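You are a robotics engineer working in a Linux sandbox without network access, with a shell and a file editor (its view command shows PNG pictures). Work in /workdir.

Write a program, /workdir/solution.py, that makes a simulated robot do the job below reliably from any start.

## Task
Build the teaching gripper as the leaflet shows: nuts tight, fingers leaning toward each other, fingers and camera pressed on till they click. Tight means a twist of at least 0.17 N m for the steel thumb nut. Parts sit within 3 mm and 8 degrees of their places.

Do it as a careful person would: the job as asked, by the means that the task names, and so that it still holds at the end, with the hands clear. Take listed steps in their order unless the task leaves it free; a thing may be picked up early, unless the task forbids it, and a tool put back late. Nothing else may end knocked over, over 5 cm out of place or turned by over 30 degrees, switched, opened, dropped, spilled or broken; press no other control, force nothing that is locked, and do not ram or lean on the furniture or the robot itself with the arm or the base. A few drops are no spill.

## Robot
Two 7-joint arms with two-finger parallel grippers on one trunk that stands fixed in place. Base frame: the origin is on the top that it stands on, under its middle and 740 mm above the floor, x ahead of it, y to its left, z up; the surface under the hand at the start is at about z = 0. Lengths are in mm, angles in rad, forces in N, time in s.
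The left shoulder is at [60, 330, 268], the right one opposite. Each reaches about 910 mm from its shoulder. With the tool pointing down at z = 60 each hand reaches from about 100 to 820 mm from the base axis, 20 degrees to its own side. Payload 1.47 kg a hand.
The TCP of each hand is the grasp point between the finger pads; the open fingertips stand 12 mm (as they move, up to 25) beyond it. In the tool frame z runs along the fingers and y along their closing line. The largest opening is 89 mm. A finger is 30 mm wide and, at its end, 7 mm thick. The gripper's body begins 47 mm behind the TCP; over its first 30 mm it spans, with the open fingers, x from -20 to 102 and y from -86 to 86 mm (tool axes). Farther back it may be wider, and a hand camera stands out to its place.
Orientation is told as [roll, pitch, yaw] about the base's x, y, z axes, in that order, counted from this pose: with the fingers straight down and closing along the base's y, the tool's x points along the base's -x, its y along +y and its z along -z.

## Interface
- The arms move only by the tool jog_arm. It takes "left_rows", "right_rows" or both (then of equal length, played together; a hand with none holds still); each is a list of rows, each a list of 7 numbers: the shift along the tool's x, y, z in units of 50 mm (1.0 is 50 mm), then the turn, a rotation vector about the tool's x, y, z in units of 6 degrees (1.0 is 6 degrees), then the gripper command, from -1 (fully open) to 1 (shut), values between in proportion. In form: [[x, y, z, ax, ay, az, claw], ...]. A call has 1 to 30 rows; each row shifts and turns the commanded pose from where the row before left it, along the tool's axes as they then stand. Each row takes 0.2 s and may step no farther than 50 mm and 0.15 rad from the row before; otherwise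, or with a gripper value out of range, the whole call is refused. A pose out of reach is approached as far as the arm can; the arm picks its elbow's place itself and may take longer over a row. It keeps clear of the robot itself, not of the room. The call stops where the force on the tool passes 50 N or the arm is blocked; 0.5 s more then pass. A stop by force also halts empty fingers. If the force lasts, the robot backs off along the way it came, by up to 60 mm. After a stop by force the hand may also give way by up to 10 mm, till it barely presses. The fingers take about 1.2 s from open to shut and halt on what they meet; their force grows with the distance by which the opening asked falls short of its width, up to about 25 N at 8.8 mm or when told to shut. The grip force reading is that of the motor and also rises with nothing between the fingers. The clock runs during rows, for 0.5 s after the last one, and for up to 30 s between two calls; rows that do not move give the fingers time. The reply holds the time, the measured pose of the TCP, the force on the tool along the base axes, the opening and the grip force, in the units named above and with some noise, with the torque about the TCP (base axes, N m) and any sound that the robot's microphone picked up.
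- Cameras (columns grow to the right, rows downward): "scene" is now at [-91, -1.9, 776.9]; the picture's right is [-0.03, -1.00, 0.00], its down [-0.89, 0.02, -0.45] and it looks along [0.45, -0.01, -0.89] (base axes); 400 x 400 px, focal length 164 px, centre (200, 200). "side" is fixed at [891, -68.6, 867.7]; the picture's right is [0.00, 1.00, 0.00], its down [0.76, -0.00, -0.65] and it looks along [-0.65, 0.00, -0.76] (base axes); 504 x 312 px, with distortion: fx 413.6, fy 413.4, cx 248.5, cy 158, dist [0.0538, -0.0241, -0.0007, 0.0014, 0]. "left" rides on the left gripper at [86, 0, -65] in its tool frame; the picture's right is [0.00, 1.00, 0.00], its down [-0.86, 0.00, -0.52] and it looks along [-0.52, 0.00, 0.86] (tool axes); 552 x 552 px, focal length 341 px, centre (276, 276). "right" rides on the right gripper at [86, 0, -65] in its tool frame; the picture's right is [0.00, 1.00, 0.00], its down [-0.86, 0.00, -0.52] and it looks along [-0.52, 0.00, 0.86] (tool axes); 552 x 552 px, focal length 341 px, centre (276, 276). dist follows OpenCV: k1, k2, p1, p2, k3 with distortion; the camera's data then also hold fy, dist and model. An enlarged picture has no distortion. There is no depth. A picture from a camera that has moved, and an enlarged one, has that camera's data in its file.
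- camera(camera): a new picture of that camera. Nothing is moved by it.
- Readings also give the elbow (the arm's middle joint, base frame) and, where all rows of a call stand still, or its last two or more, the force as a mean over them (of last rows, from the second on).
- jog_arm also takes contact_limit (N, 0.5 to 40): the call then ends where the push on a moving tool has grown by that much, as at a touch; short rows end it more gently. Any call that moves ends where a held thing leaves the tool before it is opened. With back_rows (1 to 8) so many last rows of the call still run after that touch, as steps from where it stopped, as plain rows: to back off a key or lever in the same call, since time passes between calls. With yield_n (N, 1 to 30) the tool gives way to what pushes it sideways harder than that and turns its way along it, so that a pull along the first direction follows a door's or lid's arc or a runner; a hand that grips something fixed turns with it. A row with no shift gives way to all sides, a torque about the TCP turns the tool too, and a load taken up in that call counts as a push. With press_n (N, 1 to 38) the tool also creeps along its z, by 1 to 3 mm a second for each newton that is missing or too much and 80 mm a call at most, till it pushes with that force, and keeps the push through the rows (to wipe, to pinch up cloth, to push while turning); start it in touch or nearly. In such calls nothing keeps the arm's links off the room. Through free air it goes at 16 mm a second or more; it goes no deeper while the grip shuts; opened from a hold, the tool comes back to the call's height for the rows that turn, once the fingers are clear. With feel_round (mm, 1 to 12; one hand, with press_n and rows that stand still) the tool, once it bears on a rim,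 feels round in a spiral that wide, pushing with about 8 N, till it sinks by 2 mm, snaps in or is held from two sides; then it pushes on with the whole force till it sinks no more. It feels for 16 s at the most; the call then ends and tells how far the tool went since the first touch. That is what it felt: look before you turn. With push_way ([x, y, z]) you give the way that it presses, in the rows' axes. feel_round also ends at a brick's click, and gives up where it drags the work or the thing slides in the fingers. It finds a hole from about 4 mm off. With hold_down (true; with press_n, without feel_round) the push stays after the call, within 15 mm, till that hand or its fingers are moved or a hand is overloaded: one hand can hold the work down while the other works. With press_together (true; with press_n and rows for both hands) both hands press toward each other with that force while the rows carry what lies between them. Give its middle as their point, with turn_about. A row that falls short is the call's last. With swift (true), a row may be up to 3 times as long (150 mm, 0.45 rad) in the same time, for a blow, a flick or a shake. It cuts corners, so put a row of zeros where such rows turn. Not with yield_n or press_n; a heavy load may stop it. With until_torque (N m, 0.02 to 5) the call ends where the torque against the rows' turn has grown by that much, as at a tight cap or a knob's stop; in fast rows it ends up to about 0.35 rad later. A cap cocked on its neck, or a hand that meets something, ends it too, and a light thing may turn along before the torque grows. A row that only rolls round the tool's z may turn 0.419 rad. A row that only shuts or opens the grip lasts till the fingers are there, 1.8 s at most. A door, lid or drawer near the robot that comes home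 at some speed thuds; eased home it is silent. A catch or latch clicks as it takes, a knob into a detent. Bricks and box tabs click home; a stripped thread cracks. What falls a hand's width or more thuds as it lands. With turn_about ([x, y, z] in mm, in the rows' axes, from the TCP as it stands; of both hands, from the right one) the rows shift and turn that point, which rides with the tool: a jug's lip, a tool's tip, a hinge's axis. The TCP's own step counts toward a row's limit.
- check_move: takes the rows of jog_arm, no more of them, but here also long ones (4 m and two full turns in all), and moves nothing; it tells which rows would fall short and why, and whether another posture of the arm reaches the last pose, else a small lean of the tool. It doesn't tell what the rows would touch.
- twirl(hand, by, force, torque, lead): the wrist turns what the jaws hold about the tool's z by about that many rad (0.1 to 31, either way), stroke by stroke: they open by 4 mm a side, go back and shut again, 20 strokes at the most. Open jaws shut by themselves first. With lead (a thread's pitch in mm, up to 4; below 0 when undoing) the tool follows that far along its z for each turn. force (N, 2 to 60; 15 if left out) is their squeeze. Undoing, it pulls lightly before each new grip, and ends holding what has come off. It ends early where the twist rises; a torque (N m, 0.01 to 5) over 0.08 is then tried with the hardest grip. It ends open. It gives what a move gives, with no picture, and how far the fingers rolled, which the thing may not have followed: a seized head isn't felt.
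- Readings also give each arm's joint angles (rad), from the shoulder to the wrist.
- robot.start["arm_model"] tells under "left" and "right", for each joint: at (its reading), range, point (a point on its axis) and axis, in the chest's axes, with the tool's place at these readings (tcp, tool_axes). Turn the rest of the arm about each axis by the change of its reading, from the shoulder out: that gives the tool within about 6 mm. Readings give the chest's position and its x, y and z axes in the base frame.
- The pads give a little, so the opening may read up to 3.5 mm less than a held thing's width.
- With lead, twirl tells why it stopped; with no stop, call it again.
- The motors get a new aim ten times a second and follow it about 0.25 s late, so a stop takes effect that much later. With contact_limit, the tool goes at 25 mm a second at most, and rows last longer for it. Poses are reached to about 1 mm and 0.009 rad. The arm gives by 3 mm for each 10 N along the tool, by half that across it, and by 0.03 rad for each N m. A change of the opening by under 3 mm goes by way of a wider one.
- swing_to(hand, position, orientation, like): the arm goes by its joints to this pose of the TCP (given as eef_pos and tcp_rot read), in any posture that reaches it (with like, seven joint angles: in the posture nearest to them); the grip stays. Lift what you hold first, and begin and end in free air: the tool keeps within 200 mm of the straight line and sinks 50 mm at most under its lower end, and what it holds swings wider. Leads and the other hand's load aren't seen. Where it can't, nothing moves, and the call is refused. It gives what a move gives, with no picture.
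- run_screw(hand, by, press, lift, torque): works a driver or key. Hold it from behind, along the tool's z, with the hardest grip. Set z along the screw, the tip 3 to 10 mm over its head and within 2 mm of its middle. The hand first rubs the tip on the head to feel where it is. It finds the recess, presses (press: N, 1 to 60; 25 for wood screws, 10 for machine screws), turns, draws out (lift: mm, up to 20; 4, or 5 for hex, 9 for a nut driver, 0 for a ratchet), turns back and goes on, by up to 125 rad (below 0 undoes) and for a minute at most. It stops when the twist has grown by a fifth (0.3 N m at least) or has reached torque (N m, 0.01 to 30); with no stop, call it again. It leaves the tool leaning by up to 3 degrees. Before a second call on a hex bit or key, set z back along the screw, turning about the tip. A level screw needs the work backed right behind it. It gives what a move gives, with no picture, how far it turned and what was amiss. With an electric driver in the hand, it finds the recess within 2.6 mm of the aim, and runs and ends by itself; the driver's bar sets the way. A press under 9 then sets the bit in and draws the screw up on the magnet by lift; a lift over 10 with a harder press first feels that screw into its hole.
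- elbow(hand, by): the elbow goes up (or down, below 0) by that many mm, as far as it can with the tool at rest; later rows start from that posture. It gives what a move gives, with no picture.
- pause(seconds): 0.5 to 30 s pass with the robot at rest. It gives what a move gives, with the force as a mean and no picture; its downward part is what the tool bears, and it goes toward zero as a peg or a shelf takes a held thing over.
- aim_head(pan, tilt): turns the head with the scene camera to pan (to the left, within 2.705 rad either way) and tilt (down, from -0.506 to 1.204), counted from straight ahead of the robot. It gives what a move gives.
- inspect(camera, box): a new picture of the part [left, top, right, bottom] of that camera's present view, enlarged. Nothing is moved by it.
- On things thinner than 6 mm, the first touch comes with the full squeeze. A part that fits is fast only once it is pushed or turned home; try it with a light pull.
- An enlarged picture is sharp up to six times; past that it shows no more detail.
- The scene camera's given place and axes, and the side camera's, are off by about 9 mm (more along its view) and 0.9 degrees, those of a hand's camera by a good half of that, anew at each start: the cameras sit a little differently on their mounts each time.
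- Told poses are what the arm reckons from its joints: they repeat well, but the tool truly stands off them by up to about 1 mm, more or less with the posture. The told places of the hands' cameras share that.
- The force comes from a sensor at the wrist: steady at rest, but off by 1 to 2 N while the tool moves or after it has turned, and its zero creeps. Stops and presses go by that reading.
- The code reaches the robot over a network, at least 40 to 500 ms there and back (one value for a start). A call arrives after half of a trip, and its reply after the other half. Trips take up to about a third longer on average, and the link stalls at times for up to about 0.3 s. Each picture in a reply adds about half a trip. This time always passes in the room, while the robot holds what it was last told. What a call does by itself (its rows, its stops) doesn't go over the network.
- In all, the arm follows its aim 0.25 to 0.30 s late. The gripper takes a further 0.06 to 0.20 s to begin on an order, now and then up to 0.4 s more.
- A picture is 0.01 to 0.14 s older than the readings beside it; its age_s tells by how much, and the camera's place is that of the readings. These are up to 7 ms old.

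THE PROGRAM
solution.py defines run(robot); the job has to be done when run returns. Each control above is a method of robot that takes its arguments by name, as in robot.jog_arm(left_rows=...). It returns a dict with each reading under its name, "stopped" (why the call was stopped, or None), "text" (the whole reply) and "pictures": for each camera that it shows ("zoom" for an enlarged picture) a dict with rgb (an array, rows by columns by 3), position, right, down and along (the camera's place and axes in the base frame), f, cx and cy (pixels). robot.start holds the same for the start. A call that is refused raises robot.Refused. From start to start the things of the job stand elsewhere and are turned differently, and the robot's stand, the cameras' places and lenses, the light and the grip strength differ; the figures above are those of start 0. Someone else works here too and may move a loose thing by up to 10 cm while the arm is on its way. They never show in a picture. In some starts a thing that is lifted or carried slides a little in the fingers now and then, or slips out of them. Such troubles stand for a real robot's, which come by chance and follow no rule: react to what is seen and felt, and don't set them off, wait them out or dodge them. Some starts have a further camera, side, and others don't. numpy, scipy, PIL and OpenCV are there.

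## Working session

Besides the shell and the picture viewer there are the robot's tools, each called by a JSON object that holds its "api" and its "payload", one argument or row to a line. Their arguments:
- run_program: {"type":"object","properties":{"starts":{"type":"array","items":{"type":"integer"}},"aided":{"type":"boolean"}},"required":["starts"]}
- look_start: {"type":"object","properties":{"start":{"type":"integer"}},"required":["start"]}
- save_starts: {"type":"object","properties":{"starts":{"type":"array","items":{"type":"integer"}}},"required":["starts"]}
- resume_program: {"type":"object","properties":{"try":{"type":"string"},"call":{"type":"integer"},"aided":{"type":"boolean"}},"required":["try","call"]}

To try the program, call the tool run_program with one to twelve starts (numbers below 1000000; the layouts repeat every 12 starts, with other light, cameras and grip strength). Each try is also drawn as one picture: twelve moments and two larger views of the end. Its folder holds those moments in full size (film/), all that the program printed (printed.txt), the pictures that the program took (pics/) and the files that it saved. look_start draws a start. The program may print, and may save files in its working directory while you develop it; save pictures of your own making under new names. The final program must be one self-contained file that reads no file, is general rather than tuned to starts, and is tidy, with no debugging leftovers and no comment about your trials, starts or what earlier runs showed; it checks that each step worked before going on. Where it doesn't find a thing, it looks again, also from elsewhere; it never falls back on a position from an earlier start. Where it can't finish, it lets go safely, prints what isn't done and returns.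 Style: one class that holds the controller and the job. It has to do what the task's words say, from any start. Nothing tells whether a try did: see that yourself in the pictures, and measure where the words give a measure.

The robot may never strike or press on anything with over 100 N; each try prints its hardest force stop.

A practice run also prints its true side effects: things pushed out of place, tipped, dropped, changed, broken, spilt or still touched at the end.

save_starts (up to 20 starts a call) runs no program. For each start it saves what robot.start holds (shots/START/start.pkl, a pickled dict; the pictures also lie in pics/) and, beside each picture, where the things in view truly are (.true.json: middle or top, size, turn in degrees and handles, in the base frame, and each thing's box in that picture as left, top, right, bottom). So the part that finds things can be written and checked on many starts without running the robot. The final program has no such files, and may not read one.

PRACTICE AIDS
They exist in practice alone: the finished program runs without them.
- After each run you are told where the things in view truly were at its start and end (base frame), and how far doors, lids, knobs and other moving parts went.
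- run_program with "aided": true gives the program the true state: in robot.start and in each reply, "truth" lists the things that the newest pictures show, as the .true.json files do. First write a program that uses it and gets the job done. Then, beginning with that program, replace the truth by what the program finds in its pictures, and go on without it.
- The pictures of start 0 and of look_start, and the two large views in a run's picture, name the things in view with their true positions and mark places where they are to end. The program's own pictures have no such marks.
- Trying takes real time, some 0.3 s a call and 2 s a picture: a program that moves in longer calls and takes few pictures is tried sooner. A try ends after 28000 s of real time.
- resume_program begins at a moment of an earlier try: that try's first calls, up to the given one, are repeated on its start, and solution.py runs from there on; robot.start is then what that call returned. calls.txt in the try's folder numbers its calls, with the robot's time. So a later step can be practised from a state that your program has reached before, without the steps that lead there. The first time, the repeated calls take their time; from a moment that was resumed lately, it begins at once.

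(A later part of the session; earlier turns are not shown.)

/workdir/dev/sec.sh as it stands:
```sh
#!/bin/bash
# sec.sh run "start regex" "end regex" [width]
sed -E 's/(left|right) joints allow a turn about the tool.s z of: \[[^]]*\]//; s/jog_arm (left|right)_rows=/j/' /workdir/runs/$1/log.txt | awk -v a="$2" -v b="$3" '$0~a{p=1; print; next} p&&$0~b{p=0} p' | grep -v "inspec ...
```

```bash
cd /workdir/dev; cat p6_job.py
```

```text
# ---------------------------------------------------------------- the job

Thing = namedtuple("Thing", "kind pose")

# A step puts a part on a support, at a seat given in the base's frame. entry is how high above the seat
# the part first meets its support, and rest how high above the seat it stops when it is lowered.
# motion is the step that the seat takes for each mm that the racks slide outward.
Step = namedtuple("Step", "name kind support seat entry rest motion", defaults=[0.0, np.zeros(6)])
RACKS = [(1, pose(y=-50), -np.eye(6)[1]), (2, pose(y=50, yaw=np.pi), np.eye(6)[1])]
STEPS = [
    Step("pinion", "pinion", "base", pose(), 12.5, motion=np.eye(6)[5] / PITCH_RADIUS),
    *[Step(f"rack {n}", "rack", "base", T, 12, motion=way) for n, T, way in RACKS],
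    *[Step(f"spacer {n}", "spacer", "base", pose(x, y), 30.3) for n, (x, y) in enumerate(STUDS, 1)],
    Step("cover", "cover", "base", pose(z=13), 27),
    *[Step(f"nut {n}", "nut", "base", pose(x, y, 18), 12.3, 6.3) for n, (x, y) in enumerate(STUDS, 1)],
    *[Step(f"finger {n}", "finger", f"rack {n}", T @ pose(z=26), 14.5, motion=way) for n, T, way in RACKS],
    *[Step(f"tip {n}", "tip", f"finger {n}", T @ pose(0, 13, 76), 18, motion=way) for n, T, way in RACKS],
    Step("camera", "camera", "base", pose(72.1), 8),
]
CLICKING = ("finger", "camera")
LONG = ("rack", "cover")    # a firm push on their ends would turn these in the jaws
SIDES = {"left": 1, "right": -1}
TWISTED = 1.7               # past this angle of the third joint, only a swing brings the shoulder back


def camera_pose(picture):
    T = pose(*picture["position"])
    T[:3, :3] = Rotation.from_matrix(np.c_[picture["right"], picture["down"], picture["along"]]).as_matrix()
    return T


def body_of(thing):
    return SHAPES[thing.kind], thing.pose


def middle_of(thing):
    return apply(thing.pose, SHAPES[thing.kind].middle)


class Builder:
    """Controls the robot and builds the teaching gripper, with one hand at work at a time."""

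    def __init__(self, robot):
        self.robot = robot
        self.state = dict(robot.start)
        chest = pose(*self.state["chest position"])
        chest[:3, :3] = np.transpose(self.state["chest axes"])
        self.arms = {hand: make_arm(self.state["arm_model"][hand], chest) for hand in SIDES}
        self.offsets = dict.fromkeys(SIDES, np.zeros(7))    # how far the joints stand off their readings
        self.mounts = {hand: inverse(self.told(hand)) @ camera_pose(self.state["pictures"][hand]) for hand in SIDES}
        self.mounts["scene"] = np.eye(4)
        self.lenses = dict(self.state["pictures"])
        self.hand = "left"
        self.aim = self.told()
        self.claws = dict.fromkeys(SIDES, -1.0)
        self.furniture = [(POLE, pose())] + [(COLUMN, pose(*arm.points[0, :2])) for arm in self.arms.values()]
        self.bases = {}     # the base's pose as each arm reckons it
        self.built = {}     # the steps whose parts are in their seats, by name
        self.slide = 0.0    # how far the racks stand outward of their places
        self.loose = []
        self.fallen = {}    # the kinds of part that may no longer stand upright, and where one of them fell
        self.first_seen = []            # the middles of the loose things before any was touched
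        self.taken_from = pose()        # the pose in which the latest part was picked up
        self.put_at = np.zeros(3)       # the middle of the latest part that was put down
        self.heard = ""
        self.width = 0.0    # the held part's width between the jaws
        self.held = None    # the part in the working hand, in that hand's frame

    # ------------------------------------------------------------ what is where

    def told(self, hand=None):
        """The hand's pose as the arm tells it, set right by the joints' offsets."""
        hand = hand or self.hand
        roll, pitch, yaw = self.state[f"{hand}_tcp_rot"]
        error = joint_slopes(self.arms[hand], self.joints(hand)) @ self.offsets[hand]
        return nudged(pose(*self.state[f"{hand}_eef_pos"], yaw, pitch, roll), error)

    def opening(self):
        return self.state[f"{self.hand}_opening"]

    def joints(self, hand=None):
        return np.array(self.state[f"{hand or self.hand}_joint angles"])

    def assembly(self):
        if not self.bases:
            return {}
        parts = {name: Thing(step.kind, self.seat(step)) for name, step in self.built.items()}
        return {"base": Thing("base", self.bases[self.hand]), **parts}

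    def bodies(self, but=None):
        """All that stands about, but for one loose thing or one named part of the assembly."""
        things = [thing for name, thing in self.assembly().items() if name != but]
        return self.furniture + [body_of(thing) for thing in things + self.loose if thing is not but]

    def own_bodies(self):
        T = self.told()
        return hand_bodies(T, self.opening()) + ([(SHAPES[self.held.kind], T @ self.held.pose)] if self.held else [])

    def seat(self, step, slide=None):
        return self.bases[self.hand] @ nudged(step.seat, step.motion * (self.slide if slide is None else slide))

    # ------------------------------------------------------------ moving

    def call(self, control, **arguments):
        reply = getattr(self.robot, control)(**arguments)
        self.state.update(reply)
        self.heard += str(reply.get("heard", ""))
        return reply

    def play(self, rows, control="jog_arm", **options):
        rows = [[*map(float, row), self.claws[self.hand]] for row in rows]
        return self.call(control, **{f"{self.hand}_rows": rows}, **options)

    def rows_through(self, goals, step=np.inf, turn=np.inf):
        rows, T = [], self.aim
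        for goal in goals:
            move = difference(goal, T)
            count = int(max(np.linalg.norm(move[:3]) / step, np.linalg.norm(move[3:]) / turn)) + 1
            for _ in range(count):
                axes = (T @ DOWN)[:3, :3]
                rows.append(np.r_[move[:3] @ axes / 50, move[3:] @ axes / (6 * DEG)] / count)
                T = nudged(T, move / count)
        return rows

    def reaches(self, *goals):
        return f"{self.hand} hand would fall short" not in self.play(self.rows_through(goals), "check_move")

    def jog(self, *goals, step=20.0, **options):
        """Moves the hand in straight lines through the goals; tells whether nothing stopped it."""
        rows = self.rows_through([*goals, goals[-1]], step, 0.145)
        for first in range(0, len(rows), 30):
            if self.play(rows[first:first + 30], **options)["stopped"]:
                self.aim = self.told()
                return False
        self.aim = goals[-1]
        return True

    def settle(self, goal):
        """Brings the hand close to the goal, anew from above, since the joints do not follow very small steps."""
        self.jog(goal, step=5, contact_limit=10)
        for _ in range(3):
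            error = difference(goal, self.told())
            if np.linalg.norm(error[:2]) < 0.35 or np.linalg.norm(error[:3]) > 4:
                break
            aim = nudged(self.aim, error * [0.7, 0.7, 0, 0, 0, 0.7])
            self.jog(raised(aim, 4), aim, step=4)

    def set_opening(self, opening):
        self.claws[self.hand] = float(np.clip(1 - 2 * opening / WIDEST, -1, 1))
        return self.play(np.zeros((3, 6)))

    def room_along(self, path, points):
        """The least room that the hand and its load leave at these poses."""
        rooms = []
        for T in path:
            near = points[points[:, 2] > T[2, 3] - 150]
            rooms.append(hand_clearance(T, self.opening(), near))
            if self.held:
                load = SHAPES[self.held.kind], T @ self.held.pose
                rooms += [lowest(*load), distance([load], near)]
        return min(rooms)

    def ways_up(self, T, posture, height, margin, points):
        """The poses in a clear line from T, at this height and this far from the robot, with their postures."""
        arm, rise = self.arms[self.hand], max(height - T[2, 3], 0)
        ahead, inward = np.eye(2)[0], unit(arm.points[0, :2] - T[:2, 3])
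        for shift in (0 * ahead, 30 * ahead, 60 * ahead, 100 * ahead, 50 * inward, 120 * inward):
            line = [pose(*shift * share, rise * share) @ T for share in np.linspace(0, 1, 8)]
            q = best_posture(arm, line[-1], posture)[0]
            if (q is not None and body_room(arm, q)[0] > margin
                    and self.room_along(line, points) >= min(5, self.room_along([T], points) - 1)):
                yield line[-1], q

    def route(self, goal, posture, floor, wary):
        """The lowest clear way, straight in the joints, from above the hand to above the goal; or None."""
        arm, points = self.arms[self.hand], skin_of(self.bodies())
        floor, margin = max(floor, min(self.aim[2, 3], goal[2, 3])), 45 if wary else 15
        if posture is None or self.room_along([goal], points) < -1:
            return None
        for height in np.arange(floor, max(floor + 1, 420), 20):
            starts = (q for T, q in self.ways_up(self.aim, self.joints(), height, margin, points)
                      if not wary or self.reaches(T))
            ends = (q for _, q in self.ways_up(goal, posture, height, margin, points))
            for last, first in itertools.islice(zip(ends, starts), 1):
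                path = hand_poses(arm, np.linspace(first, last, min(3 + int(14 * np.abs(last - first).max()), 27)))
                if self.room_along(path, points) > 14:
                    return path
        return None

    def swing(self, goal, posture):
        try:
            reply = self.call("swing_to", hand=self.hand, position=goal[:3, 3].tolist(), like=posture.tolist(),
                              orientation=Rotation.from_matrix(goal[:3, :3]).as_euler("xyz").tolist())
        except self.robot.Refused:
            return False
        self.aim = self.told() if reply["stopped"] else goal
        return not reply["stopped"]

    def is_at(self, goal, within=4.0):
        return np.linalg.norm(difference(goal, self.told()) * np.repeat([1, 60], 3)) < within

    def travel(self, goal, toward=None):
        """Takes the hand over all obstacles to the goal, in a posture that suits the pose it goes toward next."""
        arm, toward = self.arms[self.hand], goal if toward is None else toward
        posture, self.aim = best_posture(arm, toward)[0], self.told()
        far = np.linalg.norm(goal[:2, 3] - self.aim[:2, 3]) > 70
        ways = [(125 * far, False, False), (200, True, False), (340, True, True)]
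        if abs(self.joints()[2]) > TWISTED:
            ways.insert(0, ways.pop())
        for floor, wary, by_swing in ways:
            path = self.route(goal, posture, floor, wary)
            if path is not None and by_swing:
                swung = self.reaches(path[0]) and self.jog(path[0]) and self.swing(path[-1], posture)
                path = path[-1:] if swung else None
            if path is not None and self.reaches(*path, goal, toward):
                descent = [nudged(goal, difference(path[-1], goal) * share ** 2) for share in np.linspace(1, 0, 6)]
                self.jog(path[0], *path, *descent, step=35)
                self.aim = self.told()
                if self.is_at(goal, 8):
                    self.raise_elbow()
                    return True
                break
        if not self.lost_load():
            arm.barred.append(toward)
        return False

    def raise_elbow(self):
        """Brings back an elbow that has drifted down to one side."""
        arm = self.arms[self.hand]
        posture = best_posture(arm, self.aim)[0]
        if posture is not None:
            now, wanted = joint_motions(arm.axes, arm.points, [self.joints(), posture])[:, 3] @ np.r_[arm.points[3], 1]
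            if wanted[2] - now[2] > 15:
                self.call("elbow", hand=self.hand, by=float(wanted[2] - now[2]))
                self.aim = self.told()

    def park(self):
        """Takes the working hand out to its own side; tells whether it got there."""
        shoulder, side = self.arms[self.hand].points[0], SIDES[self.hand]
        rests = [pose(shoulder[0] + 110, shoulder[1] + 380 * side, 330, yaw * DEG * side) for yaw in (130, 60, 200)]
        return np.linalg.norm(rests[0][:3, 3] - self.aim[:3, 3]) < 20 or any(map(self.travel, rests))

    def use(self, hand):
        """Gives the work to this hand, provided that the other one gets out of its way."""
        if hand != self.hand and self.park():
            self.hand = hand
            self.aim = self.told()
        return hand == self.hand

    # ------------------------------------------------------------ looking

    def look(self, camera=None, at=None, size=0.0):
        """A view from the head's or the working hand's camera: all of it, or a field of this size about a point."""
        camera = camera or self.hand
        lens = self.lenses[camera]
        T = (camera_pose(lens) if camera == "scene" else self.told()) @ self.mounts[camera]
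        hand = [] if camera == "scene" else self.own_bodies()
        if at is None:
            return make_view(self.robot.camera(camera=camera)["pictures"][camera], T, hand)
        local, side = apply(inverse(T), at), len(lens["rgb"])
        width = int(np.clip(size * lens["f"] / local[2], side / 6, side))
        corner = np.array([lens["cx"], lens["cy"]]) + lens["f"] * local[:2] / local[2] - width / 2
        left, top = (int(value) for value in np.clip(corner, 0, side - width))
        reply = self.robot.inspect(camera=camera, box=[left, top, left + width, top + width])
        return make_view(reply["pictures"]["zoom"], T, hand)

    def looking_at(self, point, reach, yaw, pitch):
        """The hand's pose that has the point this far before its camera, clear above the jaws in the picture."""
        T = pose(yaw=yaw, pitch=pitch)
        T[:3, 3] = point - apply(T @ self.mounts[self.hand], reach * unit(np.array([0, -0.18, 1])))
        return T

    def find_base(self):
        """The head camera's view that shows the base, and the base's fit in it."""
        for x, y in ((450, 30), (300, 0), (350, 250), (350, -250)):
            view = self.look("scene", np.array([x, y, 50]), 780)
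            poses = [pose(x - 60, y, PLATE_HEIGHT, a * DEG) for a in range(-180, 180, 4)]
            fit = best_fit("base", view, poses, 110, [20, 20, 20, 0.005, 0.005, 0.1])
            if fit.score > 0.6:
                return view, fit
        return None, None

    def find_leaflet(self, view):
        poses = [pose(x, y, 0, a * DEG) for a in range(-24, 25, 3) for x in range(400, 601, 66)
                 for y in range(-240, 241, 80)]
        rough = best_fit("leaflet", view, poses, 30, [30, 30, 2, 0.001, 0.005, 0.1]).pose
        fits = [fit_pose(SHAPES["leaflet"], rough @ pose(x, yaw=a * DEG), [view], [30, 30, 2, 0.001, 0.005, 0.1], 3)
                for x in (-12, -6, 0, 6) for a in (-1, 0, 1)]
< truncated lines 289-509 >
...      return None

    def urgency(self, thing):
        """What lies on the assembly is taken first, and then what has most room round it."""
        return lowest(*body_of(thing)) + distance([body_of(thing)], skin_of(self.bodies(but=thing)))

    def pick(self, thing, plan, wide):
        shape, bodies, grasp = SHAPES[thing.kind], self.bodies(but=thing), plan.grasp
        in_hand = inverse(plan.pick) @ thing.pose
        back = pose(z=max(55, apply(in_hand, shape.corners)[:, 2].max() + 45))
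        if abs(self.opening() - grasp.opening) > 1:
            self.set_opening(grasp.opening)
        if not self.travel(plan.pick @ back, plan.pick):
            return False
        close = self.look(at=middle_of(thing), size=2 * radius_of(shape) + 50)
        check = fit_pose(shape, thing.pose, [close], RESTING, 2, bodies)
        if check.seen > 0.4 and check.score < PARTS[thing.kind].close_score - 0.06:
            return False
        stance = fit_pose(shape, thing.pose, [close, wide], RESTING, 1, bodies).pose
        if not PARTS[thing.kind].symmetry:
            stance = stance @ pose(yaw=yaw_of(inverse(stance) @ thing.pose))
        goal = stance @ inverse(in_hand)
        if self.jog(goal @ pose(z=back[2, 3] - 15)):
            self.jog(goal, step=5, contact_limit=8)
        if not self.is_at(goal, 3):
            self.arms[self.hand].barred.append(goal)
            self.jog(goal @ back)
            return False
        self.set_opening(0)
        x, _, z = (inverse(self.told()) @ stance - in_hand)[:3, 3]
        self.held, self.width = Thing(thing.kind, pose(x, 0, z) @ in_hand), grasp.width
        if self.lost_load() or self.opening() > grasp.width + 3:
            self.let_go()
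            return False
        self.loose, self.taken_from = self.others(thing), stance
        if thing.kind == "cover" and abs(stance[2, 3] - 16) < 3 and tilt_of(stance) < 0.03:
            self.furniture.append((SHAPES["stand"], stance))
        shift, lift = way_out((shape, stance), goal, grasp.width, skin_of(bodies, stance[:3, 3], 130))
        free = pose(*(shift + 2 * UP)) @ goal
        if self.jog(raised(goal, 2), free, pose(*lift) @ free, step=5, contact_limit=15) or self.lost_load():
            return self.still_holds()
        self.jog(goal, step=5, contact_limit=8)
        self.loose.append(thing)
        self.fallen.setdefault(thing.kind)
        self.let_go()
        return False

    def lost_load(self):
        return self.held is not None and self.opening() < self.width - 4

    def still_holds(self):
        """Tells whether the part is still between the jaws, and looks for it at once if it is not."""
        self.play(np.zeros((2, 6)))
        if not self.lost_load():
            return True
        kind, (x, y, _) = self.held.kind, self.told()[:3, 3]
        self.let_go()
        self.fallen[kind] = x, y, 25
        self.search(kind)
        return False

    def let_go(self):
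        self.held = None
        self.set_opening(max(self.opening(), self.width + 8))
        self.jog(self.aim @ pose(z=75), step=15)

    def set_down(self, wanted):
        """Puts the held part on the table in about this pose, or else where it came from."""
        for stance in (wanted, raised(self.taken_from, 9)):
            goal = stance @ inverse(self.held.pose)
            arrived = self.travel(raised(goal, 40), goal)
            if not self.still_holds():
                return
            if arrived:
                break
        self.measure_held()
        goal = stance @ inverse(self.held.pose)
        if arrived and self.fits_at(goal):
            self.jog(raised(goal, 15))
        *hand, part = [lowest(*body) for body in [(HAND_CAMERA, self.told()), *self.own_bodies()]]
        self.jog(raised(self.aim, -min(part + 4, min(hand) - 0.5)), step=2, contact_limit=3)
        self.loose.append(Thing(self.held.kind, self.told() @ self.held.pose))
        self.put_at = middle_of(self.loose[-1])
        self.fallen.setdefault(self.held.kind)
        self.let_go()

    def put_back(self):
        """Puts the held part at a free spot, upright if the hand can."""
        (kind, in_hand), arm, bodies = self.held, self.arms[self.hand], self.bodies()
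        spot = self.free_spot(Thing(kind, self.aim @ in_hand), self.hand)
        best_hold = hold_finder(arm, kind, handy_poses(arm, kind, spot, laid_at(kind, pose()), bodies), bodies)
        hold = best_hold(Grasp(inverse(in_hand), self.width, self.width + 8, 0), 15)[1]
        self.set_down(raised(laid_at(kind, self.aim @ in_hand, spot), 9) if hold is None else hold @ in_hand)

    def fits_at(self, goal):
        return hand_clearance(goal, self.width, skin_of(self.bodies())) > -1 and self.reaches(goal)

    # ------------------------------------------------------------ fitting parts

    def measure_held(self):
        """Measures how the part sits in the jaws, in a frame that has their faces and the vertical as its plane."""
        (kind, expected), T = self.held, self.told()
        shape, level = SHAPES[kind], pose(pitch=np.arctan2(-T[2, 0], T[2, 2]))
        view = self.look(at=apply(T @ expected, shape.middle), size=2 * radius_of(shape) + 24)
        view = view._replace(camera=level @ self.mounts[self.hand], hand=hand_bodies(level, self.opening()))
        fit = held_fit(kind, level @ expected, apply(level, pinch_point(shape, expected, self.width)), view)
        self.held = Thing(kind, inverse(level) @ fit.pose)

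    def sight(self, step, view=None, height=0.0):
        """The fit of a step's part in its seat. Of a part that moves with the racks, it tells how far they slid."""
        shape, others = SHAPES[step.kind], self.bodies(but=step.name)
        view = view or self.look(at=apply(self.seat(step), shape.middle), size=2 * radius_of(shape) + 60)
        slides = range(-18, 19, 3) if step.motion[1] else (-2.6, 0, 2.6) if step.motion.any() else (0,)
        fit = max((fit_pose(shape, raised(self.seat(step, slide), height), [view], [1, 1.5, 0.5, 0.004, 0.004, 0.05],
                            1.5, others) for slide in slides), key=evidence)
        if fit.score < PARTS[step.kind].close_score or fit.count < 25:
            return None
        if step.motion.any():
            off = difference(inverse(self.bases[self.hand]) @ fit.pose, step.seat)
            self.slide = off @ step.motion / (step.motion @ step.motion)
        return fit

    def measure_seat(self, step):
        """The pose of the step's seat as the working hand sees it from where it stands."""
        on_base = step.support == "base"
        view = self.look(at=self.seat(step)[:3, 3], size=max(110, 3 * radius_of(SHAPES[step.kind])) if on_base else 80)
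        if step.motion.any() and self.built:
            self.sight(self.built.get(step.support) or list(self.built.values())[-1], view)
        support = self.assembly()[step.support]
        spread = [0.5, 0.5, 0.5, 0.002, 0.002, 0.002] if on_base else [0.8, 1, 0.4, 0.005, 0.005, 0.01]
        fit = fit_pose(*body_of(support), [view], spread, 1.5, self.bodies(but=step.support))
        return fit.pose @ inverse(support.pose) @ self.seat(step) if fit.score > 0.3 else self.seat(step)

    def place(self, step, plan):
        """Brings the held part over its seat, lines it up by sight, fits it and sees that it stays there."""
        turn = min(symmetries(step.kind), key=lambda S: np.linalg.norm(
            difference(self.seat(step) @ S @ inverse(self.held.pose), plan.place)[3:]))
        above = raised(plan.place, step.entry + (34 if step.kind == "rack" else 22))
        for aside in (0, -0.8, 0.8, 0) if self.travel(above, plan.place) else ():
            if not self.still_holds():
                return False
            seat = self.measure_seat(step)
            self.measure_held()
            goal = seat @ turn @ inverse(self.held.pose)
            if not self.fits_at(raised(goal, step.rest)):
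                break
            self.settle(raised(goal @ pose(aside), step.entry + 3))
            if self.insert(step, goal):
                self.release(step, goal)
                return self.confirm(step, step.rest)
            self.jog(raised(self.aim, above[2, 3] - self.aim[2, 3]), step=5)
        if self.still_holds():
            self.put_back()
        return False

    def insert(self, step, goal):
        """Lowers the held part into its seat, feeling round where it bears on a rim; tells whether it is home."""
        def home():
            return self.told()[2, 3] - goal[2, 3] < step.rest + 2.2

        self.heard, seat, long = "", goal @ self.held.pose, step.kind in LONG
        self.jog(raised(self.aim, -step.entry - 7), step=1 if long else 2, contact_limit=3 if long else 5)
        for _ in range(2):
            if not home() and not self.lost_load():
                self.feel_round(gently=long)
        if step.kind in CLICKING:
            for force in (10, 18, 28):
                if "snap" not in self.heard and not self.lost_load():
                    self.jog(raised(self.aim, -force / 2), step=1, contact_limit=force)
            return "snap" in self.heard
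        if self.lost_load() or not home():
            return False
        if long:
            self.measure_held()
        return not long or tilt_of(inverse(seat) @ self.told() @ self.held.pose) < 3 * DEG

    def feel_round(self, gently):
        """Moves the held part about under a downward push, so that it slips in beside a rim."""
        down = (-UP @ (self.aim @ DOWN)[:3, :3]).tolist()
        if gently:
            t = np.linspace(0, 1, 31)[1:, None]
            sways = np.sin(2 * np.pi * t * [3, 2, 0, 0, 0, 1.5]) * [1, 0.6, 0, 0, 0, 0.6 * DEG]
            path = [nudged(self.aim, sway) for sway in sways * np.minimum(2.6 * t + 0.6, 10 * (1 - t))]
            self.play(self.rows_through(path), press_n=3, push_way=down)
        else:
            self.play(np.zeros((5, 6)), press_n=10, feel_round=3, push_way=down)
        self.aim = self.told()

    def release(self, step, goal):
        """Lets go of a seated part, after sliding it back to its place if it moves with the racks."""
        way = self.bases[self.hand][:3, :3] @ step.motion[:3]
        off = self.slide + (self.told() - goal)[:3, 3] @ way
        if way.any() and abs(off) > 0.9:
            self.jog(pose(*(0.3 * UP - off * way)) @ self.aim, step=2, contact_limit=12)
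        self.let_go()

    def confirm(self, step, height):
        """Checks by sight, from several sides if need be, that a step's part stands this high above its seat."""
        thing, views = Thing(step.kind, raised(self.seat(step), height)), []
        self.built.pop(step.name, None)
        while len(views) < 3 and (not views or self.face(thing, 200, unlike=views)):
            views.append(self.look(at=middle_of(thing), size=2 * radius_of(SHAPES[step.kind]) + 60))
            if self.sight(step, views[-1], height):
                self.built[step.name] = step
                return True
        self.fallen[step.kind] = middle_of(thing)
        self.search(step.kind)
        return False

    def reach_round(self, T, opening):
        """Lowers the open jaws round a built part, to this pose."""
        self.set_opening(opening)
        if self.travel(raised(T, 45), T):
            self.settle(raised(T, 25))
            self.jog(raised(self.aim, -25), step=4, contact_limit=6)
        return self.is_at(T, 3)

    def tighten(self, step):
        """Screws down the nut that stands on its stud; tells whether it is down and took the torque."""
        arm, width, height = self.arms[self.hand], GRIPS["nut"][0].width, step.rest
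        for torque in (0.25, 0.22, 0.2):
            middle = apply(self.seat(step), [0, 0, height + 5 + fingertip(width)])
            grip = min((pose(*middle, yaw * DEG) for yaw in range(0, 360, 30)), key=lambda T: twirling_cost(arm, T))
            stopped, rolled = not self.reach_round(grip, width + 11), 0.0
            for _ in range(4):
                if not stopped:
                    reply = self.call("twirl", hand=self.hand, by=31, torque=torque, lead=THREAD_LEAD)
                    stopped, rolled = reply["stopped"], rolled + reply.get("fingers rolled", 0.0)
            self.aim = self.told()
            self.let_go()
            if "torque asked for" in str(stopped):
                return self.confirm(step, 0)
            arm.barred.append(grip)
            height = max(height - THREAD_LEAD * rolled / (2 * np.pi), 0)
        return False

    def centre_fingers(self):
        """Checks that both fingers stand at their places, and moves them there by closing the jaws on a tip."""
        off = []
        for step in [step for step in STEPS if step.kind == "tip"] * 3:
            grips = [self.seat(step, 0) @ pose(z=10 + fingertip(17), yaw=yaw) for yaw in (0, np.pi)]
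            grip = min(grips, key=lambda T: best_posture(self.arms[self.hand], T)[1]
                       - hand_clearance(T, 40, skin_of(self.furniture)))
            seen = self.travel(raised(grip, 70), grip) and self.sight(step)
            off.append(abs(self.slide) if seen else np.inf)
            if len(off) > 1 and max(off[-2:]) < 1.3:
                break
            if seen and off[-1] >= 1.3 and len(off) < 5:
                if self.reach_round(grip, 27 + 2 * off[-1]):
                    self.set_opening(15)
                self.width = 17
                self.let_go()
        return max(off[-2:]) < 2.5

    def bring(self, step, attempt):
        """Gets a part into the step's seat, unless one has fallen right into it; tells whether one is there."""
        seated = self.nearest(step.kind, middle_of(Thing(step.kind, raised(self.seat(step), step.rest))), 1.8)
        if seated:
            self.loose = self.others(seated)
            return self.face(seated, 200) and self.confirm(step, step.rest)
        plan = self.fetch(step, attempt)
        return plan is not None and self.place(step, plan)

    def do_step(self, step):
        for arm in self.arms.values():
            arm.barred.clear()
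        for attempt in range(14):
            if not any(thing.kind == step.kind for thing in self.loose) and not self.search(step.kind):
                if step.kind in self.fallen:
                    break
                self.fallen[step.kind] = None
                continue
            if self.bring(step, attempt // 4):
                return step.kind != "nut" or self.tighten(step)
        return False

    def build(self):
        """Does the steps in their order, as far as they succeed; gives the names of what is not done."""
        steps = list(STEPS)
        if self.prepare():
            while steps and self.do_step(steps[0]):
                steps.pop(0)
        undone = [step.name for step in steps] or ([] if self.centre_fingers() else ["centring the fingers"])
        self.park()
        return undone


def run(robot):
    undone = Builder(robot).build()
    print("Not done: " + ", ".join(undone) if undone else "The gripper is built.")
```

```bash
cd /workdir/dev; sed -n 286,512p p6_job.py
```

```text
        rough = best_fit("leaflet", view, poses, 30, [30, 30, 2, 0.001, 0.005, 0.1]).pose
        fits = [fit_pose(SHAPES["leaflet"], rough @ pose(x, yaw=a * DEG), [view], [30, 30, 2, 0.001, 0.005, 0.1], 3)
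                for x in (-12, -6, 0, 6) for a in (-1, 0, 1)]
        return max(fits, key=lambda fit: fit.score)

    def calibrate(self):
        """Measures the working hand's camera mount, its joints' offsets and the base's pose; gives the views used."""
        hand, sightings, shots = self.hand, [], []
        rough = pose(*self.bases[hand][:2, 3], PLATE_HEIGHT, yaw_of(self.bases[hand]))
        solve = functools.partial(fit_mount, sightings, self.mounts[hand], [6, 0.012], rough, [50, 50, 0.4, 6e-4, 6e-4, 1])
        for yaw, pitch in ((200, 21), (245, 10), (155, -15), (110, 0), (110, 35), (65, -15), (20, 21)):
            if not self.travel(self.looking_at(self.bases[hand][:3, 3], 240, SIDES[hand] * yaw * DEG, pitch * DEG)):
                continue
            view, slopes = self.look(), joint_slopes(self.arms[hand], self.joints())
            poses = [self.bases[hand] @ pose(z=z, yaw=a * DEG) for a in range(-4, 5, 2) for z in range(-12, 13, 6)]
            fit = best_fit("base", view, poses, 70, [10, 10, 10, 0.03, 0.03, 0.05])
            if fit.score > 0.62:
                sightings.append(sighting(self.told(), slopes, view, fit, [0.2, 0.0015]))
                shots.append((self.told(), slopes, view))
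                self.mounts[hand], self.bases[hand], _ = solve()
        if len(shots) < 3:
            return []
        for T, _, view in shots:
            view = view._replace(camera=T @ self.mounts[hand], hand=view.hand[1:])
            fit = fit_pose(jaws_shape(round(self.opening(), 1)), T, [view], [1, 1, 1.5, 0.003, 0.003, 0.003], 1.5)
            if fit.score > 0.5:
                sightings.append(sighting(T, None, view, fit, [0.15, 0.004]))
        self.mounts[hand], self.bases[hand], self.offsets[hand] = solve()
        return [view._replace(camera=nudged(T, slopes @ self.offsets[hand]) @ self.mounts[hand]) for T, slopes, view in shots]

    def prepare(self):
        """Clears the head's view, finds the base and the leaflet, measures the cameras and finds the parts."""
        self.use("right")
        self.park()
        self.call("aim_head", pan=0.0, tilt=1.1)
        self.lenses["scene"] = self.robot.camera(camera="scene")["pictures"]["scene"]
        view, fit = self.find_base()
        if fit is None:
            return False
        self.bases = dict.fromkeys(SIDES, pose(*fit.pose[:2, 3], PLATE_HEIGHT, yaw_of(fit.pose)))
        self.furniture.append((SHAPES["easel"], self.find_leaflet(view).pose))
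        shots = []
        for hand in ("right", "left"):
            taken = self.use(hand) and self.calibrate()
            if not taken:
                return False
            shots += taken
            if hand == "right":
                seen = [sighting(view.camera, np.zeros((6, 7)), view, fit, [1, 0.002])]
                self.mounts["scene"] = fit_mount(seen, pose(), [12, 0.016], self.bases[hand], np.repeat([0.1, 0.001], 3))[0]
                view = view._replace(camera=view.camera @ self.mounts["scene"])
                self.furniture[-1] = SHAPES["easel"], self.find_leaflet(view).pose
                self.survey()
        for view in shots[::2]:
            self.review(view)
        self.first_seen = list(map(middle_of, self.loose))
        return True

    def survey(self):
        """Looks over the whole table with the head camera."""
        self.park()
        for x, y in itertools.product((190, 430), (260, 0, -260)):
            self.review(self.look("scene", np.array([x, y, 0]), 380))

    def review(self, view, doubted=None):
        """Brings the loose things up to date with a view: moves, drops and adds them.

        A doubted thing has to be found afresh.
        """
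        fixed = self.furniture + [body_of(thing) for thing in self.assembly().values()]
        shoulders = [(SHOULDER, pose(*arm.points[0, :2])) for arm in self.arms.values()]
        kept, eye = [], view.camera[:3, 3]
        for thing in self.others(doubted):
            fit = fit_pose(*body_of(thing), [view], RESTING, 3, self.bodies(but=thing))
            plain = (fit.seen > 0.7 and unit(eye - middle_of(thing))[2] > STEEP
                     and share_hidden(body_of(thing), eye, shoulders) < 0.1)
            if not plain:
                kept.append(thing)
            elif convincing(thing.kind, fit):
                kept.append(Thing(thing.kind, fit.pose))
        self.loose = kept
        stances = {kind: all_stances(kind) if kind in self.fallen and self.missing(kind) > 0 else upright_stances(kind)
                   for kind in {step.kind for step in STEPS if step.name not in self.built}}
        for kind, fit in find_parts(view, stances, fixed + list(map(body_of, kept))):
            self.note(Thing(kind, fit.pose))

    def note(self, thing):
        """Adds a loose thing, in place of any that it overlaps."""
        points = skin_of([body_of(thing)])
        self.loose = [other for other in self.loose if distance([body_of(other)], points) > -3
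                      and np.linalg.norm(middle_of(other) - middle_of(thing)) > 7] + [thing]

    def others(self, thing):
        return [other for other in self.loose if other is not thing]

    def missing(self, kind):
        """How many parts of this kind are neither built in nor known to lie about."""
        return (sum(step.kind == kind and step.name not in self.built for step in STEPS)
                - sum(thing.kind == kind for thing in self.loose))

    def nearest(self, kind, point, reach=np.inf):
        things = [thing for thing in self.loose if thing.kind == kind and np.linalg.norm(middle_of(thing) - point) < reach]
        return min(things, key=lambda thing: np.linalg.norm(middle_of(thing) - point), default=None)

    def face(self, thing, reach, toward=None, unlike=()):
        """Takes the hand's camera to where it sees a thing well, from another side than the given views."""
        arm, bodies, middle = self.arms[self.hand], self.bodies(but=thing), middle_of(thing)
        points = skin_of(bodies, middle, 300)
        wanted, yaw = (self.joints(), 0) if toward is None else (best_posture(arm, toward)[0], yaw_of(toward))
        if wanted is None:
            return False
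        poses = [self.looking_at(middle, reach, yaw + turn * DEG, pitch * DEG)
                 for turn in range(0, 360, 30) for pitch in (-35, -20, -8, 5, 20)]
        if toward is not None and thing.kind not in LONG:
            poses += [toward @ pose(z=z) for z in (130, 90)]
        options = []
        for T in poses:
            eye, (q, cost) = apply(T, self.mounts[self.hand][:3, 3]), best_posture(arm, T)
            if q is not None and hand_clearance(T, self.opening(), points) > 15:
                alike = max((unit(view.camera[:3, 3] - middle) @ unit(eye - middle) for view in unlike), default=0)
                cost += 15 * share_hidden(body_of(thing), eye, bodies) + 8 * max(alike, 0.4) ** 2
                cost += 20 * max(STEEP + 0.15 - unit(eye - middle)[2], 0)
                options.append((cost + 0.5 * np.abs(q - wanted).max() + 1.2 * tilt_of(T), T))
        return any(self.travel(T) for _, T in sorted(options, key=lambda option: option[0])[:8:2])

    def look_about(self, kind, point):
        """Looks round a point from three sides for one more part of this kind, however it lies there."""
        missing, views = self.missing(kind), []
        while len(views) < 3 and self.face(Thing("spacer", pose(*point)), 290, unlike=views):
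            self.review(self.look())
            if self.missing(kind) < missing:
                return True
            views.append(self.look(at=point, size=260 + 2 * radius_of(SHAPES[kind])))
        if len(views) < 2 or kind not in self.fallen:
            return False
        fits = find_tumbled(kind, views, self.furniture, self.bodies()[len(self.furniture):], point)
        return any(self.examine(Thing(kind, fit.pose)) for fit in fits[:2])

    def examine(self, thing):
        """Measures from three sides how a fallen thing lies; gives it anew, or None if it is not there."""
        shape, views = SHAPES[thing.kind], []
        self.note(thing)
        while len(views) < 3 and self.face(thing, 170 + radius_of(shape), unlike=views):
            views.append(self.look(at=middle_of(thing), size=2 * radius_of(shape) + 40))
        self.loose = self.others(thing)
        fit = any_way_up(*thing, views, self.bodies()) if views else None
        if fit is None or fit.score < min(PARTS[thing.kind].score, PARTS[thing.kind].close_score) - 0.06 or fit.seen < 0.4:
            return None
        self.note(Thing(thing.kind, fit.pose))
        return self.loose[-1]

    def search(self, kind, near=None):
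        """Looks for a missing part where it was last, from the head, and then at one place after another."""
        missing = self.missing(kind)
        if any(self.look_about(kind, point) for point in (near, self.fallen.get(kind)) if point is not None):
            return True
        self.survey()
        x, y = self.bases[self.hand][:2, 3]
        for hand, side in SIDES.items():
            for point in ((x + 40, y + 50 * side, 70), (190, 350 * side, 0), (210, 140 * side, 0),
                          (430, 270 * side, 0), (330, 490 * side, 0)):
                if self.missing(kind) < missing:
                    return True
                self.use(hand)
                self.look_about(kind, point)
        return self.missing(kind) < missing

    # ------------------------------------------------------------ taking parts

    def free_spot(self, thing, hand):
        """The nearest place on the table with room all round for this thing and the hand."""
        points = thinned(skin_of(self.bodies(but=thing))[:, :2], 8)
        spots = np.array(list(itertools.product(range(150, 481, 15), range(-480, 481, 15))), float)
        reach = np.linalg.norm(spots - self.arms[hand].points[0, :2], axis=1)
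        spots = spots[(reach > 290) & (reach < 560)]
        room = np.array([np.linalg.norm(points - spot, axis=1).min() for spot in spots])
        shortage = np.maximum(radius_of(SHAPES[thing.kind]) + 55 - room, 0)
        return spots[(np.linalg.norm(spots - middle_of(thing)[:2], axis=1) + 12 * shortage).argmin()]

    def plan(self, thing, step, hands):
        """How to take a thing to its seat, or first to a free spot; and whether it goes to its seat.

        At the free spot it is stood up, or tipped part of the way up, or only laid down so that it can be.
        """
        bodies, arms = self.bodies(but=thing), {hand: self.arms[hand] for hand in hands}
        plan = direct = plan_move(arms, *thing, [self.seat(step)], bodies, 14)
        limit, up = plan.cost if plan else 24, (thing.pose @ symmetries(thing.kind))[:, 2, 2].max()
        detours = [(4.5, [laid_at(thing.kind, pose())]), (8, [T for T in ways_to_lie(thing.kind) if T[2, 2] > up + 0.3])]
        if np.linalg.norm(middle_of(thing) - self.put_at) > 30:
            detours.append((9 - 4 * up, [T for T in ways_to_lie(thing.kind) if abs(T[2, 2] - up) <= 0.3]))
        for (extra, stances), (hand, arm) in itertools.product(detours, arms.items()):
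            if stances and limit > extra + 2:
                spot = self.free_spot(thing, hand)
                goals = [T for stance in stances for T in handy_poses(arm, thing.kind, spot, stance, bodies)]
                detour = plan_move({hand: arm}, *thing, goals, bodies, limit - extra)
                if detour:
                    plan, limit = detour, detour.cost + extra
        return plan, plan is direct

    def fetch(self, step, attempt):
        """Picks up a part for this step; gives the plan by which it is held, or None if it must be tried again."""
        things = sorted((thing for thing in self.loose if thing.kind == step.kind), key=self.urgency, reverse=True)
        thing = things[attempt % len(things)]
        plan, _ = self.plan(thing, step, SIDES)
        self.use(plan.hand if plan else "left" if middle_of(thing)[1] > 0 else "right")
        if not self.face(thing, 200 + radius_of(SHAPES[thing.kind]), plan.pick if plan else None):
            self.arms[self.hand].barred.extend([plan.pick] if plan else [])
            return None
        wide, was = self.look(), middle_of(thing)
        self.review(wide, thing)
        found = self.nearest(step.kind, was, 40)
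        untouched = found and any(np.linalg.norm(middle_of(found) - middle) < 4 for middle in self.first_seen)
        thing = self.examine(found or thing) if step.kind in self.fallen and not untouched else found
        if thing is None:
            if self.missing(step.kind) > 0:
                self.search(step.kind, was)
            return None
        plan, direct = self.plan(thing, step, [self.hand])
        if plan is None or not self.pick(thing, plan, wide):
            return None
        if direct:
            return plan
        self.set_down(plan.place @ inverse(plan.pick) @ thing.pose)
        return None

    def urgency(self, thing):
        """What lies on the assembly is taken first, and then what has most room round it."""
```

```bash
cd /workdir/dev; grep -n "^ *#176" ../runs/019_start55/log.txt | cut -c1-900; grep -n "^176\|^ *176" ../runs/019_start55/calls.txt | cut -c1-600; grep -l "hardest at" ../runs/*/log.txt | while read f; do echo $f $(grep -o "stops so far: [0-9]*, the hardest at [0-9]* N" $f | tail -1); done
```

```text
376:          #176 jog_arm right_rows=5 press_n=10 feel_round=3 push_way=[0.01, -0.0, 1.0] t439 [356.7, -92.2, 70.4] [  0.3   0.  150.1] F[-1.18, -0.18, 8.31] M[-0.06, 0.01, 0.0] op 14.8 gf 26.1 the right tool went since the first touch: [0.0, 0.1, -14.9] | stops so far: 1, the hardest at 62 N  STOP:row 5 : the force on the tool passed its limit at 62 N (the readings are from after the stop)
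176:176 439.1 s jog_arm
../runs/011_start15/log.txt stops so far: 1, the hardest at 50 N
../runs/011_start20/log.txt stops so far: 1, the hardest at 50 N
../runs/014_start24/log.txt stops so far: 1, the hardest at 50 N
../runs/016_start31/log.txt stops so far: 1, the hardest at 60 N
../runs/016_start34/log.txt stops so far: 1, the hardest at 50 N
../runs/016_start39/log.txt stops so far: 3, the hardest at 50 N
../runs/019_start55/log.txt stops so far: 1, the hardest at 62 N
```

```bash
cd /workdir/dev; for r in 011_start15 011_start20 014_start24 016_start31 016_start34 016_start39; do echo $r; grep "passed its limit" ../runs/$r/log.txt | sed -E 's/(left|right) joints allow a turn about the tool.s z of: \[[^]]*\]//' | sed 's/^ *//' | cut -c1-330; done; grep -h "feel_round=3" ../runs/01[79]*/log.txt | grep -o "first touch: \[[^]]*\]" | sort | awk -F, '{print $3}' | tr -d ']' | sort -n | tr '\n' ' '
```

```text
011_start15
#494 swing_to like=[-0.91, -0.46, -0.26, 2.17, -0.12, 1.42, -2.0] t2093 [322.7, 59.8, 119.8] [-47.3 -20.4  75.2] F[0.1, -0.1, -0.1] M[0.0, -0.02, -0.01] op 31.6 gf 0.1 stops so far: 1, the hardest at 50 N  STOP:stopped : the force on the tool passed its limit at 50 N (the readings are from after the stop)
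011_start20
#104 swing_to like=[1.02, 0.08, 0.34, 2.46, 0.07, 0.26, -0.2] t258 [272.6, 64.3, 70.1] [ -3.1 -14.8  90. ] F[0.6, 1.7, 1.8] M[0.2, 0.03, 0.03] op 23.9 gf 0.2 stops so far: 1, the hardest at 50 N  STOP:stopped : the force on the tool passed its limit at 50 N (the readings are from after the stop)
014_start24
#133 jog_arm left_rows=5 t322 [335.5, -54.1, 111.0] [-1.3  0.3  0.1] F[0.1, 0.1, 1.0] M[-0.02, -0.01, 0.0] op 16.1 gf 28.2 stops so far: 1, the hardest at 50 N  STOP:row 5 : the force on the tool passed its limit at 50 N (the readings are from after the stop)
016_start31
#1817 jog_arm left_rows=11 t5194 [419.1, 166.9, 175.2] [-0.9 23.9 62.2] F[-0.1, 1.1, -0.3] M[-0.14, 0.03, 0.05] op 33.9 gf 0.1 stops so far: 1, the hardest at 60 N  STOP:row 4 : the force on the tool passed its limit at 60 N (the readings are from after the stop) (hand on the other arm)
016_start34
#103 jog_arm left_rows=19 t270 [208.1, 23.1, 76.4] [  2.2 -44.  178.5] F[1.0, -0.6, -1.3] M[0.03, 0.15, -0.05] op 15.9 gf 27.8 stops so far: 1, the hardest at 50 N  STOP:row 19 : the force on the tool passed its limit at 50 N (the readings are from after the stop)
016_start39
#682 jog_arm right_rows=8 t1820 [300.4, -94.2, 104.0] [  -0.5   -0.4 -157.9] F[-1.3, -1.6, 2.3] M[-0.07, 0.08, 0.02] op 23.1 gf 27.7 stops so far: 1, the hardest at 50 N  STOP:row 4 : the force on the tool passed its limit at 50 N (the readings are from after the stop)
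#685 jog_arm right_rows=30 t1824 [300.0, -94.6, 106.1] [  -0.5   -0.3 -157.9] F[-0.1, 0.6, -1.9] M[-0.07, 0.02, 0.01] op 23.1 gf 28.1 stops so far: 2, the hardest at 50 N  STOP:row 2 : the force on the tool passed its limit at 50 N (the readings are from after the stop)
 -30.8  -30.7  -30.5  -30.4  -30.4  -30.4  -30.3  -30.2  -30.1  -30.0  -29.9  -29.9  -29.9  -29.8  -29.7  -29.6  -29.6  -29.6  -29.5  -29.5  -29.5  -14.9  -13.6  -13.4  -13.4  -13.3  -13.3  -13.3  -13.2  -13.2  -13.2  -13.1  -13.1  -1.1  -0.9  -0.9  -0.4  -0.4  -0.4  -0.4  -0.3  -0.3  -0.3  -0.1  -0.1  0.3 
```

```bash
cd /workdir/dev; ./sec.sh 019_start63 "do_step nut 1" "do_step nut 2" 230 | head -70
```

```text
>do_step nut 1
>bring nut 1 0
>fetch nut 1 0
>plan (nut, [181.1 -292.9 -0.0 0.0 0.0 0.8]) nut 1 {left,right}
<plan (Plan(3.9 right g[-7.2 0.0 30.5 0.0 -30.0 0.0] w24 pick[188.1 -290.9 30.4 -0.0 -30.0 -164.2] place[361.8 -97.7 93.2 -0.0 -30.0 135.0]), True) cpu 5
>face (nut, [181.1 -292.9 -0.0 0.0 0.0 0.8]) 214.67 [188.1 -290.9 30.4 -0.0 -30.0 -164.2]
#301 j20 t806 [208.6, -280.1, 135.3] [  -0.2  -20.  -164.2] F[0.04, 0.58, 1.75] M[-0.06, -0.05, 0.03] op 88.0 gf 0.0 
<face True 
>plan (nut, [181.0 -293.4 -0.1 -0.0 0.0 -0.2]) nut 1 (right)
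<plan (Plan(3.7 right g[-3.7 0.0 32.5 0.0 -30.0 0.0] w24 pick[184.6 -292.4 32.4 0.0 -30.0 -165.2] place[360.4 -92.6 95.2 -0.0 -30.0 -180.0]), True) cpu 3
>pick (nut, [181.0 -293.4 -0.1 -0.0 0.0 -0.2]) Plan(3.7 right g[-3.7 0.0 32.5 0.0 -30.0 0.0] w24 pick[184.6 -292.4 32.4 0.0 -30.0 -165.2] place[360.4 -92.6 95.2 -0.0 -30.0 -180.0]) view
#303 j3 t813 [208.6, -280.1, 135.3] [  -0.1  -20.  -164.2] F[0.15, 0.63, 1.6] M[-0.05, -0.03, 0.02] op 34.4 gf 0.0 
#305 j16 t818 [211.0, -286.0, 80.5] [   0.2  -30.  -165.7] F[0.83, 0.31, 1.77] M[0.0, -0.04, 0.01] op 34.4 gf 0.0 
truth [('nut', [237.0, -267.0, 8.0], -62.0, 0)]
FIT60 pick nut Fit([181.3 -292.9 0.0 -0.0 0.0 -0.3] sc 0.07 seen 1.00 n 170) moved [0.33 0.5  0.1 ] [-0.    0.01 -0.08]
<pick False 
<fetch None cpu 9
<bring False cpu 9
>bring nut 1 0
>fetch nut 1 0
>plan (nut, [181.0 -293.4 -0.1 -0.0 0.0 -0.2]) nut 1 {left,right}
<plan (Plan(3.7 right g[-3.7 0.0 32.5 0.0 -30.0 0.0] w24 pick[184.6 -292.4 32.4 0.0 -30.0 -165.2] place[360.4 -92.6 95.2 -0.0 -30.0 -180.0]), True) cpu 5
>face (nut, [181.0 -293.4 -0.1 -0.0 0.0 -0.2]) 214.67 [184.6 -292.4 32.4 0.0 -30.0 -165.2]
#308 j16 t828 [209.0, -281.8, 134.9] [  -0.2  -19.9 -165. ] F[0.0, 0.48, 1.8] M[-0.01, -0.06, 0.01] op 34.4 gf 0.0 
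<face True 
>search nut [ 180.97 -293.4     7.91]
>look_about nut [ 180.97 -293.4     7.91]
>face (spacer, [181.0 -293.4 7.9 0.0 0.0 0.0]) 290 unlike=()
#311 j15 t834 [220.2, -288.3, 211.0] [   0.3   -8.  -180. ] F[-0.65, 1.03, 1.6] M[-0.13, -0.1, 0.01] op 34.4 gf 0.0 
<face True 
truth [('nut', [237.0, -267.0, 8.0], -62.0, 0)]
>face (spacer, [181.0 -293.4 7.9 0.0 0.0 0.0]) 290 unlike=(view)
#315 j23 t842 [176.7, -213.5, 198.5] [  0.1 -19.8 -90.2] F[1.07, -0.54, 0.77] M[0.08, 0.14, -0.06] op 34.4 gf 0.0 
<face True 
truth []
>face (spacer, [181.0 -293.4 7.9 0.0 0.0 0.0]) 290 unlike=(view, view)
#319 j30 t851 [225.0, -359.9, 198.7] [  0.2 -19.8 120. ] F[-0.11, 0.37, 1.44] M[-0.14, -0.04, 0.04] op 34.4 gf 0.0 
<face True 
truth [('nut', [258.0, -384.0, 8.0], -79.0, 0)]
<look_about False cpu 3
>survey
#323 j30 t860 [168.6, -710.3, 328.9] [   0.     0.3 -130.3] F[-0.61, 0.49, 1.26] M[-0.04, -0.07, -0.01] op 34.4 gf 0.1 
#324 j5 t862 [168.6, -710.2, 328.9] [   0.     0.3 -130.3] F[-0.7, 0.59, 1.2] M[-0.07, -0.1, -0.01] op 34.4 gf 0.1 
#325 elbow by=24.86366456462906 t863 [168.9, -710.2, 329.4] [   0.     0.3 -130.2] F[-0.8, 1.1, 0.9] M[-0.13, -0.1, -0.02] op 34.4 gf 0.1 
LOOSE [('nut', 277, -325), ('nut', 237, -266), ('finger', 498, 284), ('camera', 453, 90), ('finger', 497, 183), ('tip', 247, 96), ('tip', 265, 55), ('nut', 257, -384)]
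>look_about nut (369.62, 50.34, 70)
>face (spacer, [369.6 50.3 70.0 0.0 0.0 0.0]) 290 unlike=()
#333 j30 t877 [443.7, 174.8, 291.1] [-1.2  3.2 72.1] F[0.3, 0.0, 0.2] M[-0.01, 0.03, -0.01] op 24.0 gf 0.0 
#334 j13 t880 [371.6, 49.8, 275.0] [-0.2  5.  60.2] F[0.04, -0.11, -0.19] M[-0.03, 0.01, -0.02] op 24.0 gf 0.1 
<face True 
truth [('rack', [343.0, 15.0, 65.0], 90.0, 0)]
>face (spacer, [369.6 50.3 70.0 0.0 0.0 0.0]) 290 unlike=(view)
#338 j30 t890 [410.0, 124.3, 255.3] [   0.   -20.2 -120.2] F[-0.32, -0.1, -0.63] M[-0.02, -0.06, 0.0] op 24.0 gf 0.0 
#339 j5 t892 [410.0, 124.3, 255.3] [   0.   -20.2 -120.3] F[-0.19, 0.05, -0.5] M[-0.03, -0.06, 0.0] op 24.0 gf 0.0 
<face True 
truth []
>face (spacer, [369.6 50.3 70.0 0.0 0.0 0.0]) 290 unlike=(view, view)
#343 j25 t901 [444.0, 11.6, 255.8] [ -0.1 -20.  150.4] F[-0.22, 0.26, -0.37] M[-0.01, -0.01, -0.01] op 24.0 gf 0.1 
<face True 
truth []
<look_about False cpu 4
>look_about nut (190, 350, 0)
>face (spacer, [190.0 350.0 0.0 0.0 0.0 0.0]) 290 unlike=()
#347 j30 t910 [234.8, 352.4, 198.9] [   0.1   -7.9 -179.9] F[-0.05, 0.23, -0.57] M[0.01, -0.02, 0.0] op 24.0 gf 0.1 
#348 j1 t911 [234.8, 352.4, 198.9] [   0.1   -7.9 -179.9] F[-0.04, 0.16, -0.49] M[0.01, 0.01, 0.0] op 24.0 gf 0.1 
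<face True 
truth []
>face (spacer, [190.0 350.0 0.0 0.0 0.0 0.0]) 290 unlike=(view)
#352 j21 t919 [188.0, 433.6, 186.1] [ -0.3 -20.  -89.8] F[-0.09, -0.07, -0.43] M[-0.03, -0.03, -0.03] op 24.0 gf 0.0 
<face True 
```

```bash
cd /workdir/dev; grep -n "COLUMN\|SHOULDER\|^POLE" p*.py | cut -c1-220; ls ../runs/019_start63/pics | sed -n '85,125p' | tr '\n' ' '; ls ../runs/019_start63/film
```

```text
p2_shapes.py:186:COLUMN = make_shape([drum(65, 0, 12, 24), drum(56, 12, 170, 16), drum(70, 170, 340, 16)], spacing=3)
p2_shapes.py:187:SHOULDER = make_shape([drum(125, 190, 345, 16)], spacing=6)
p2_shapes.py:188:POLE = make_shape([drum(52, 0, 60, 16), box(-40, 30, -30, 30, 60, 600)], spacing=4)
p6_job.py:56:        self.furniture = [(POLE, pose())] + [(COLUMN, pose(*arm.points[0, :2])) for arm in self.arms.values()]
p6_job.py:356:        shoulders = [(SHOULDER, pose(*arm.points[0, :2])) for arm in self.arms.values()]
188_zoom.json 188_zoom.png 191_left.json 191_left.png 196_zoom.json 196_zoom.png 206_zoom.json 206_zoom.png 207_zoom.json 207_zoom.png 215_zoom.json 215_zoom.png 226_right.json 226_right.png 230_zoom.json 230_zoom.png 240_zoom.json 240_zoom.png 241_zoom.json 241_zoom.png 248_zoom.json 248_zoom.png 256_left.json 256_left.png 261_zoom.json 261_zoom.png 270_zoom.json 270_zoom.png 271_zoom.json 271_zoom.png 281_zoom.json 281_zoom.png 289_right.json 289_right.png 293_zoom.json 293_zoom.png 302_zoom.json 302_zoom.png 303_zoom.json 303_zoom.png 313_zoom.json 00_0s.png
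01_54s.png
02_124s.png
03_214s.png
04_344s.png
05_536s.png
06_834s.png
07_1033s.png
08_1320s.png
09_1820s.png
10_2258s.png
11_2667s.png
```

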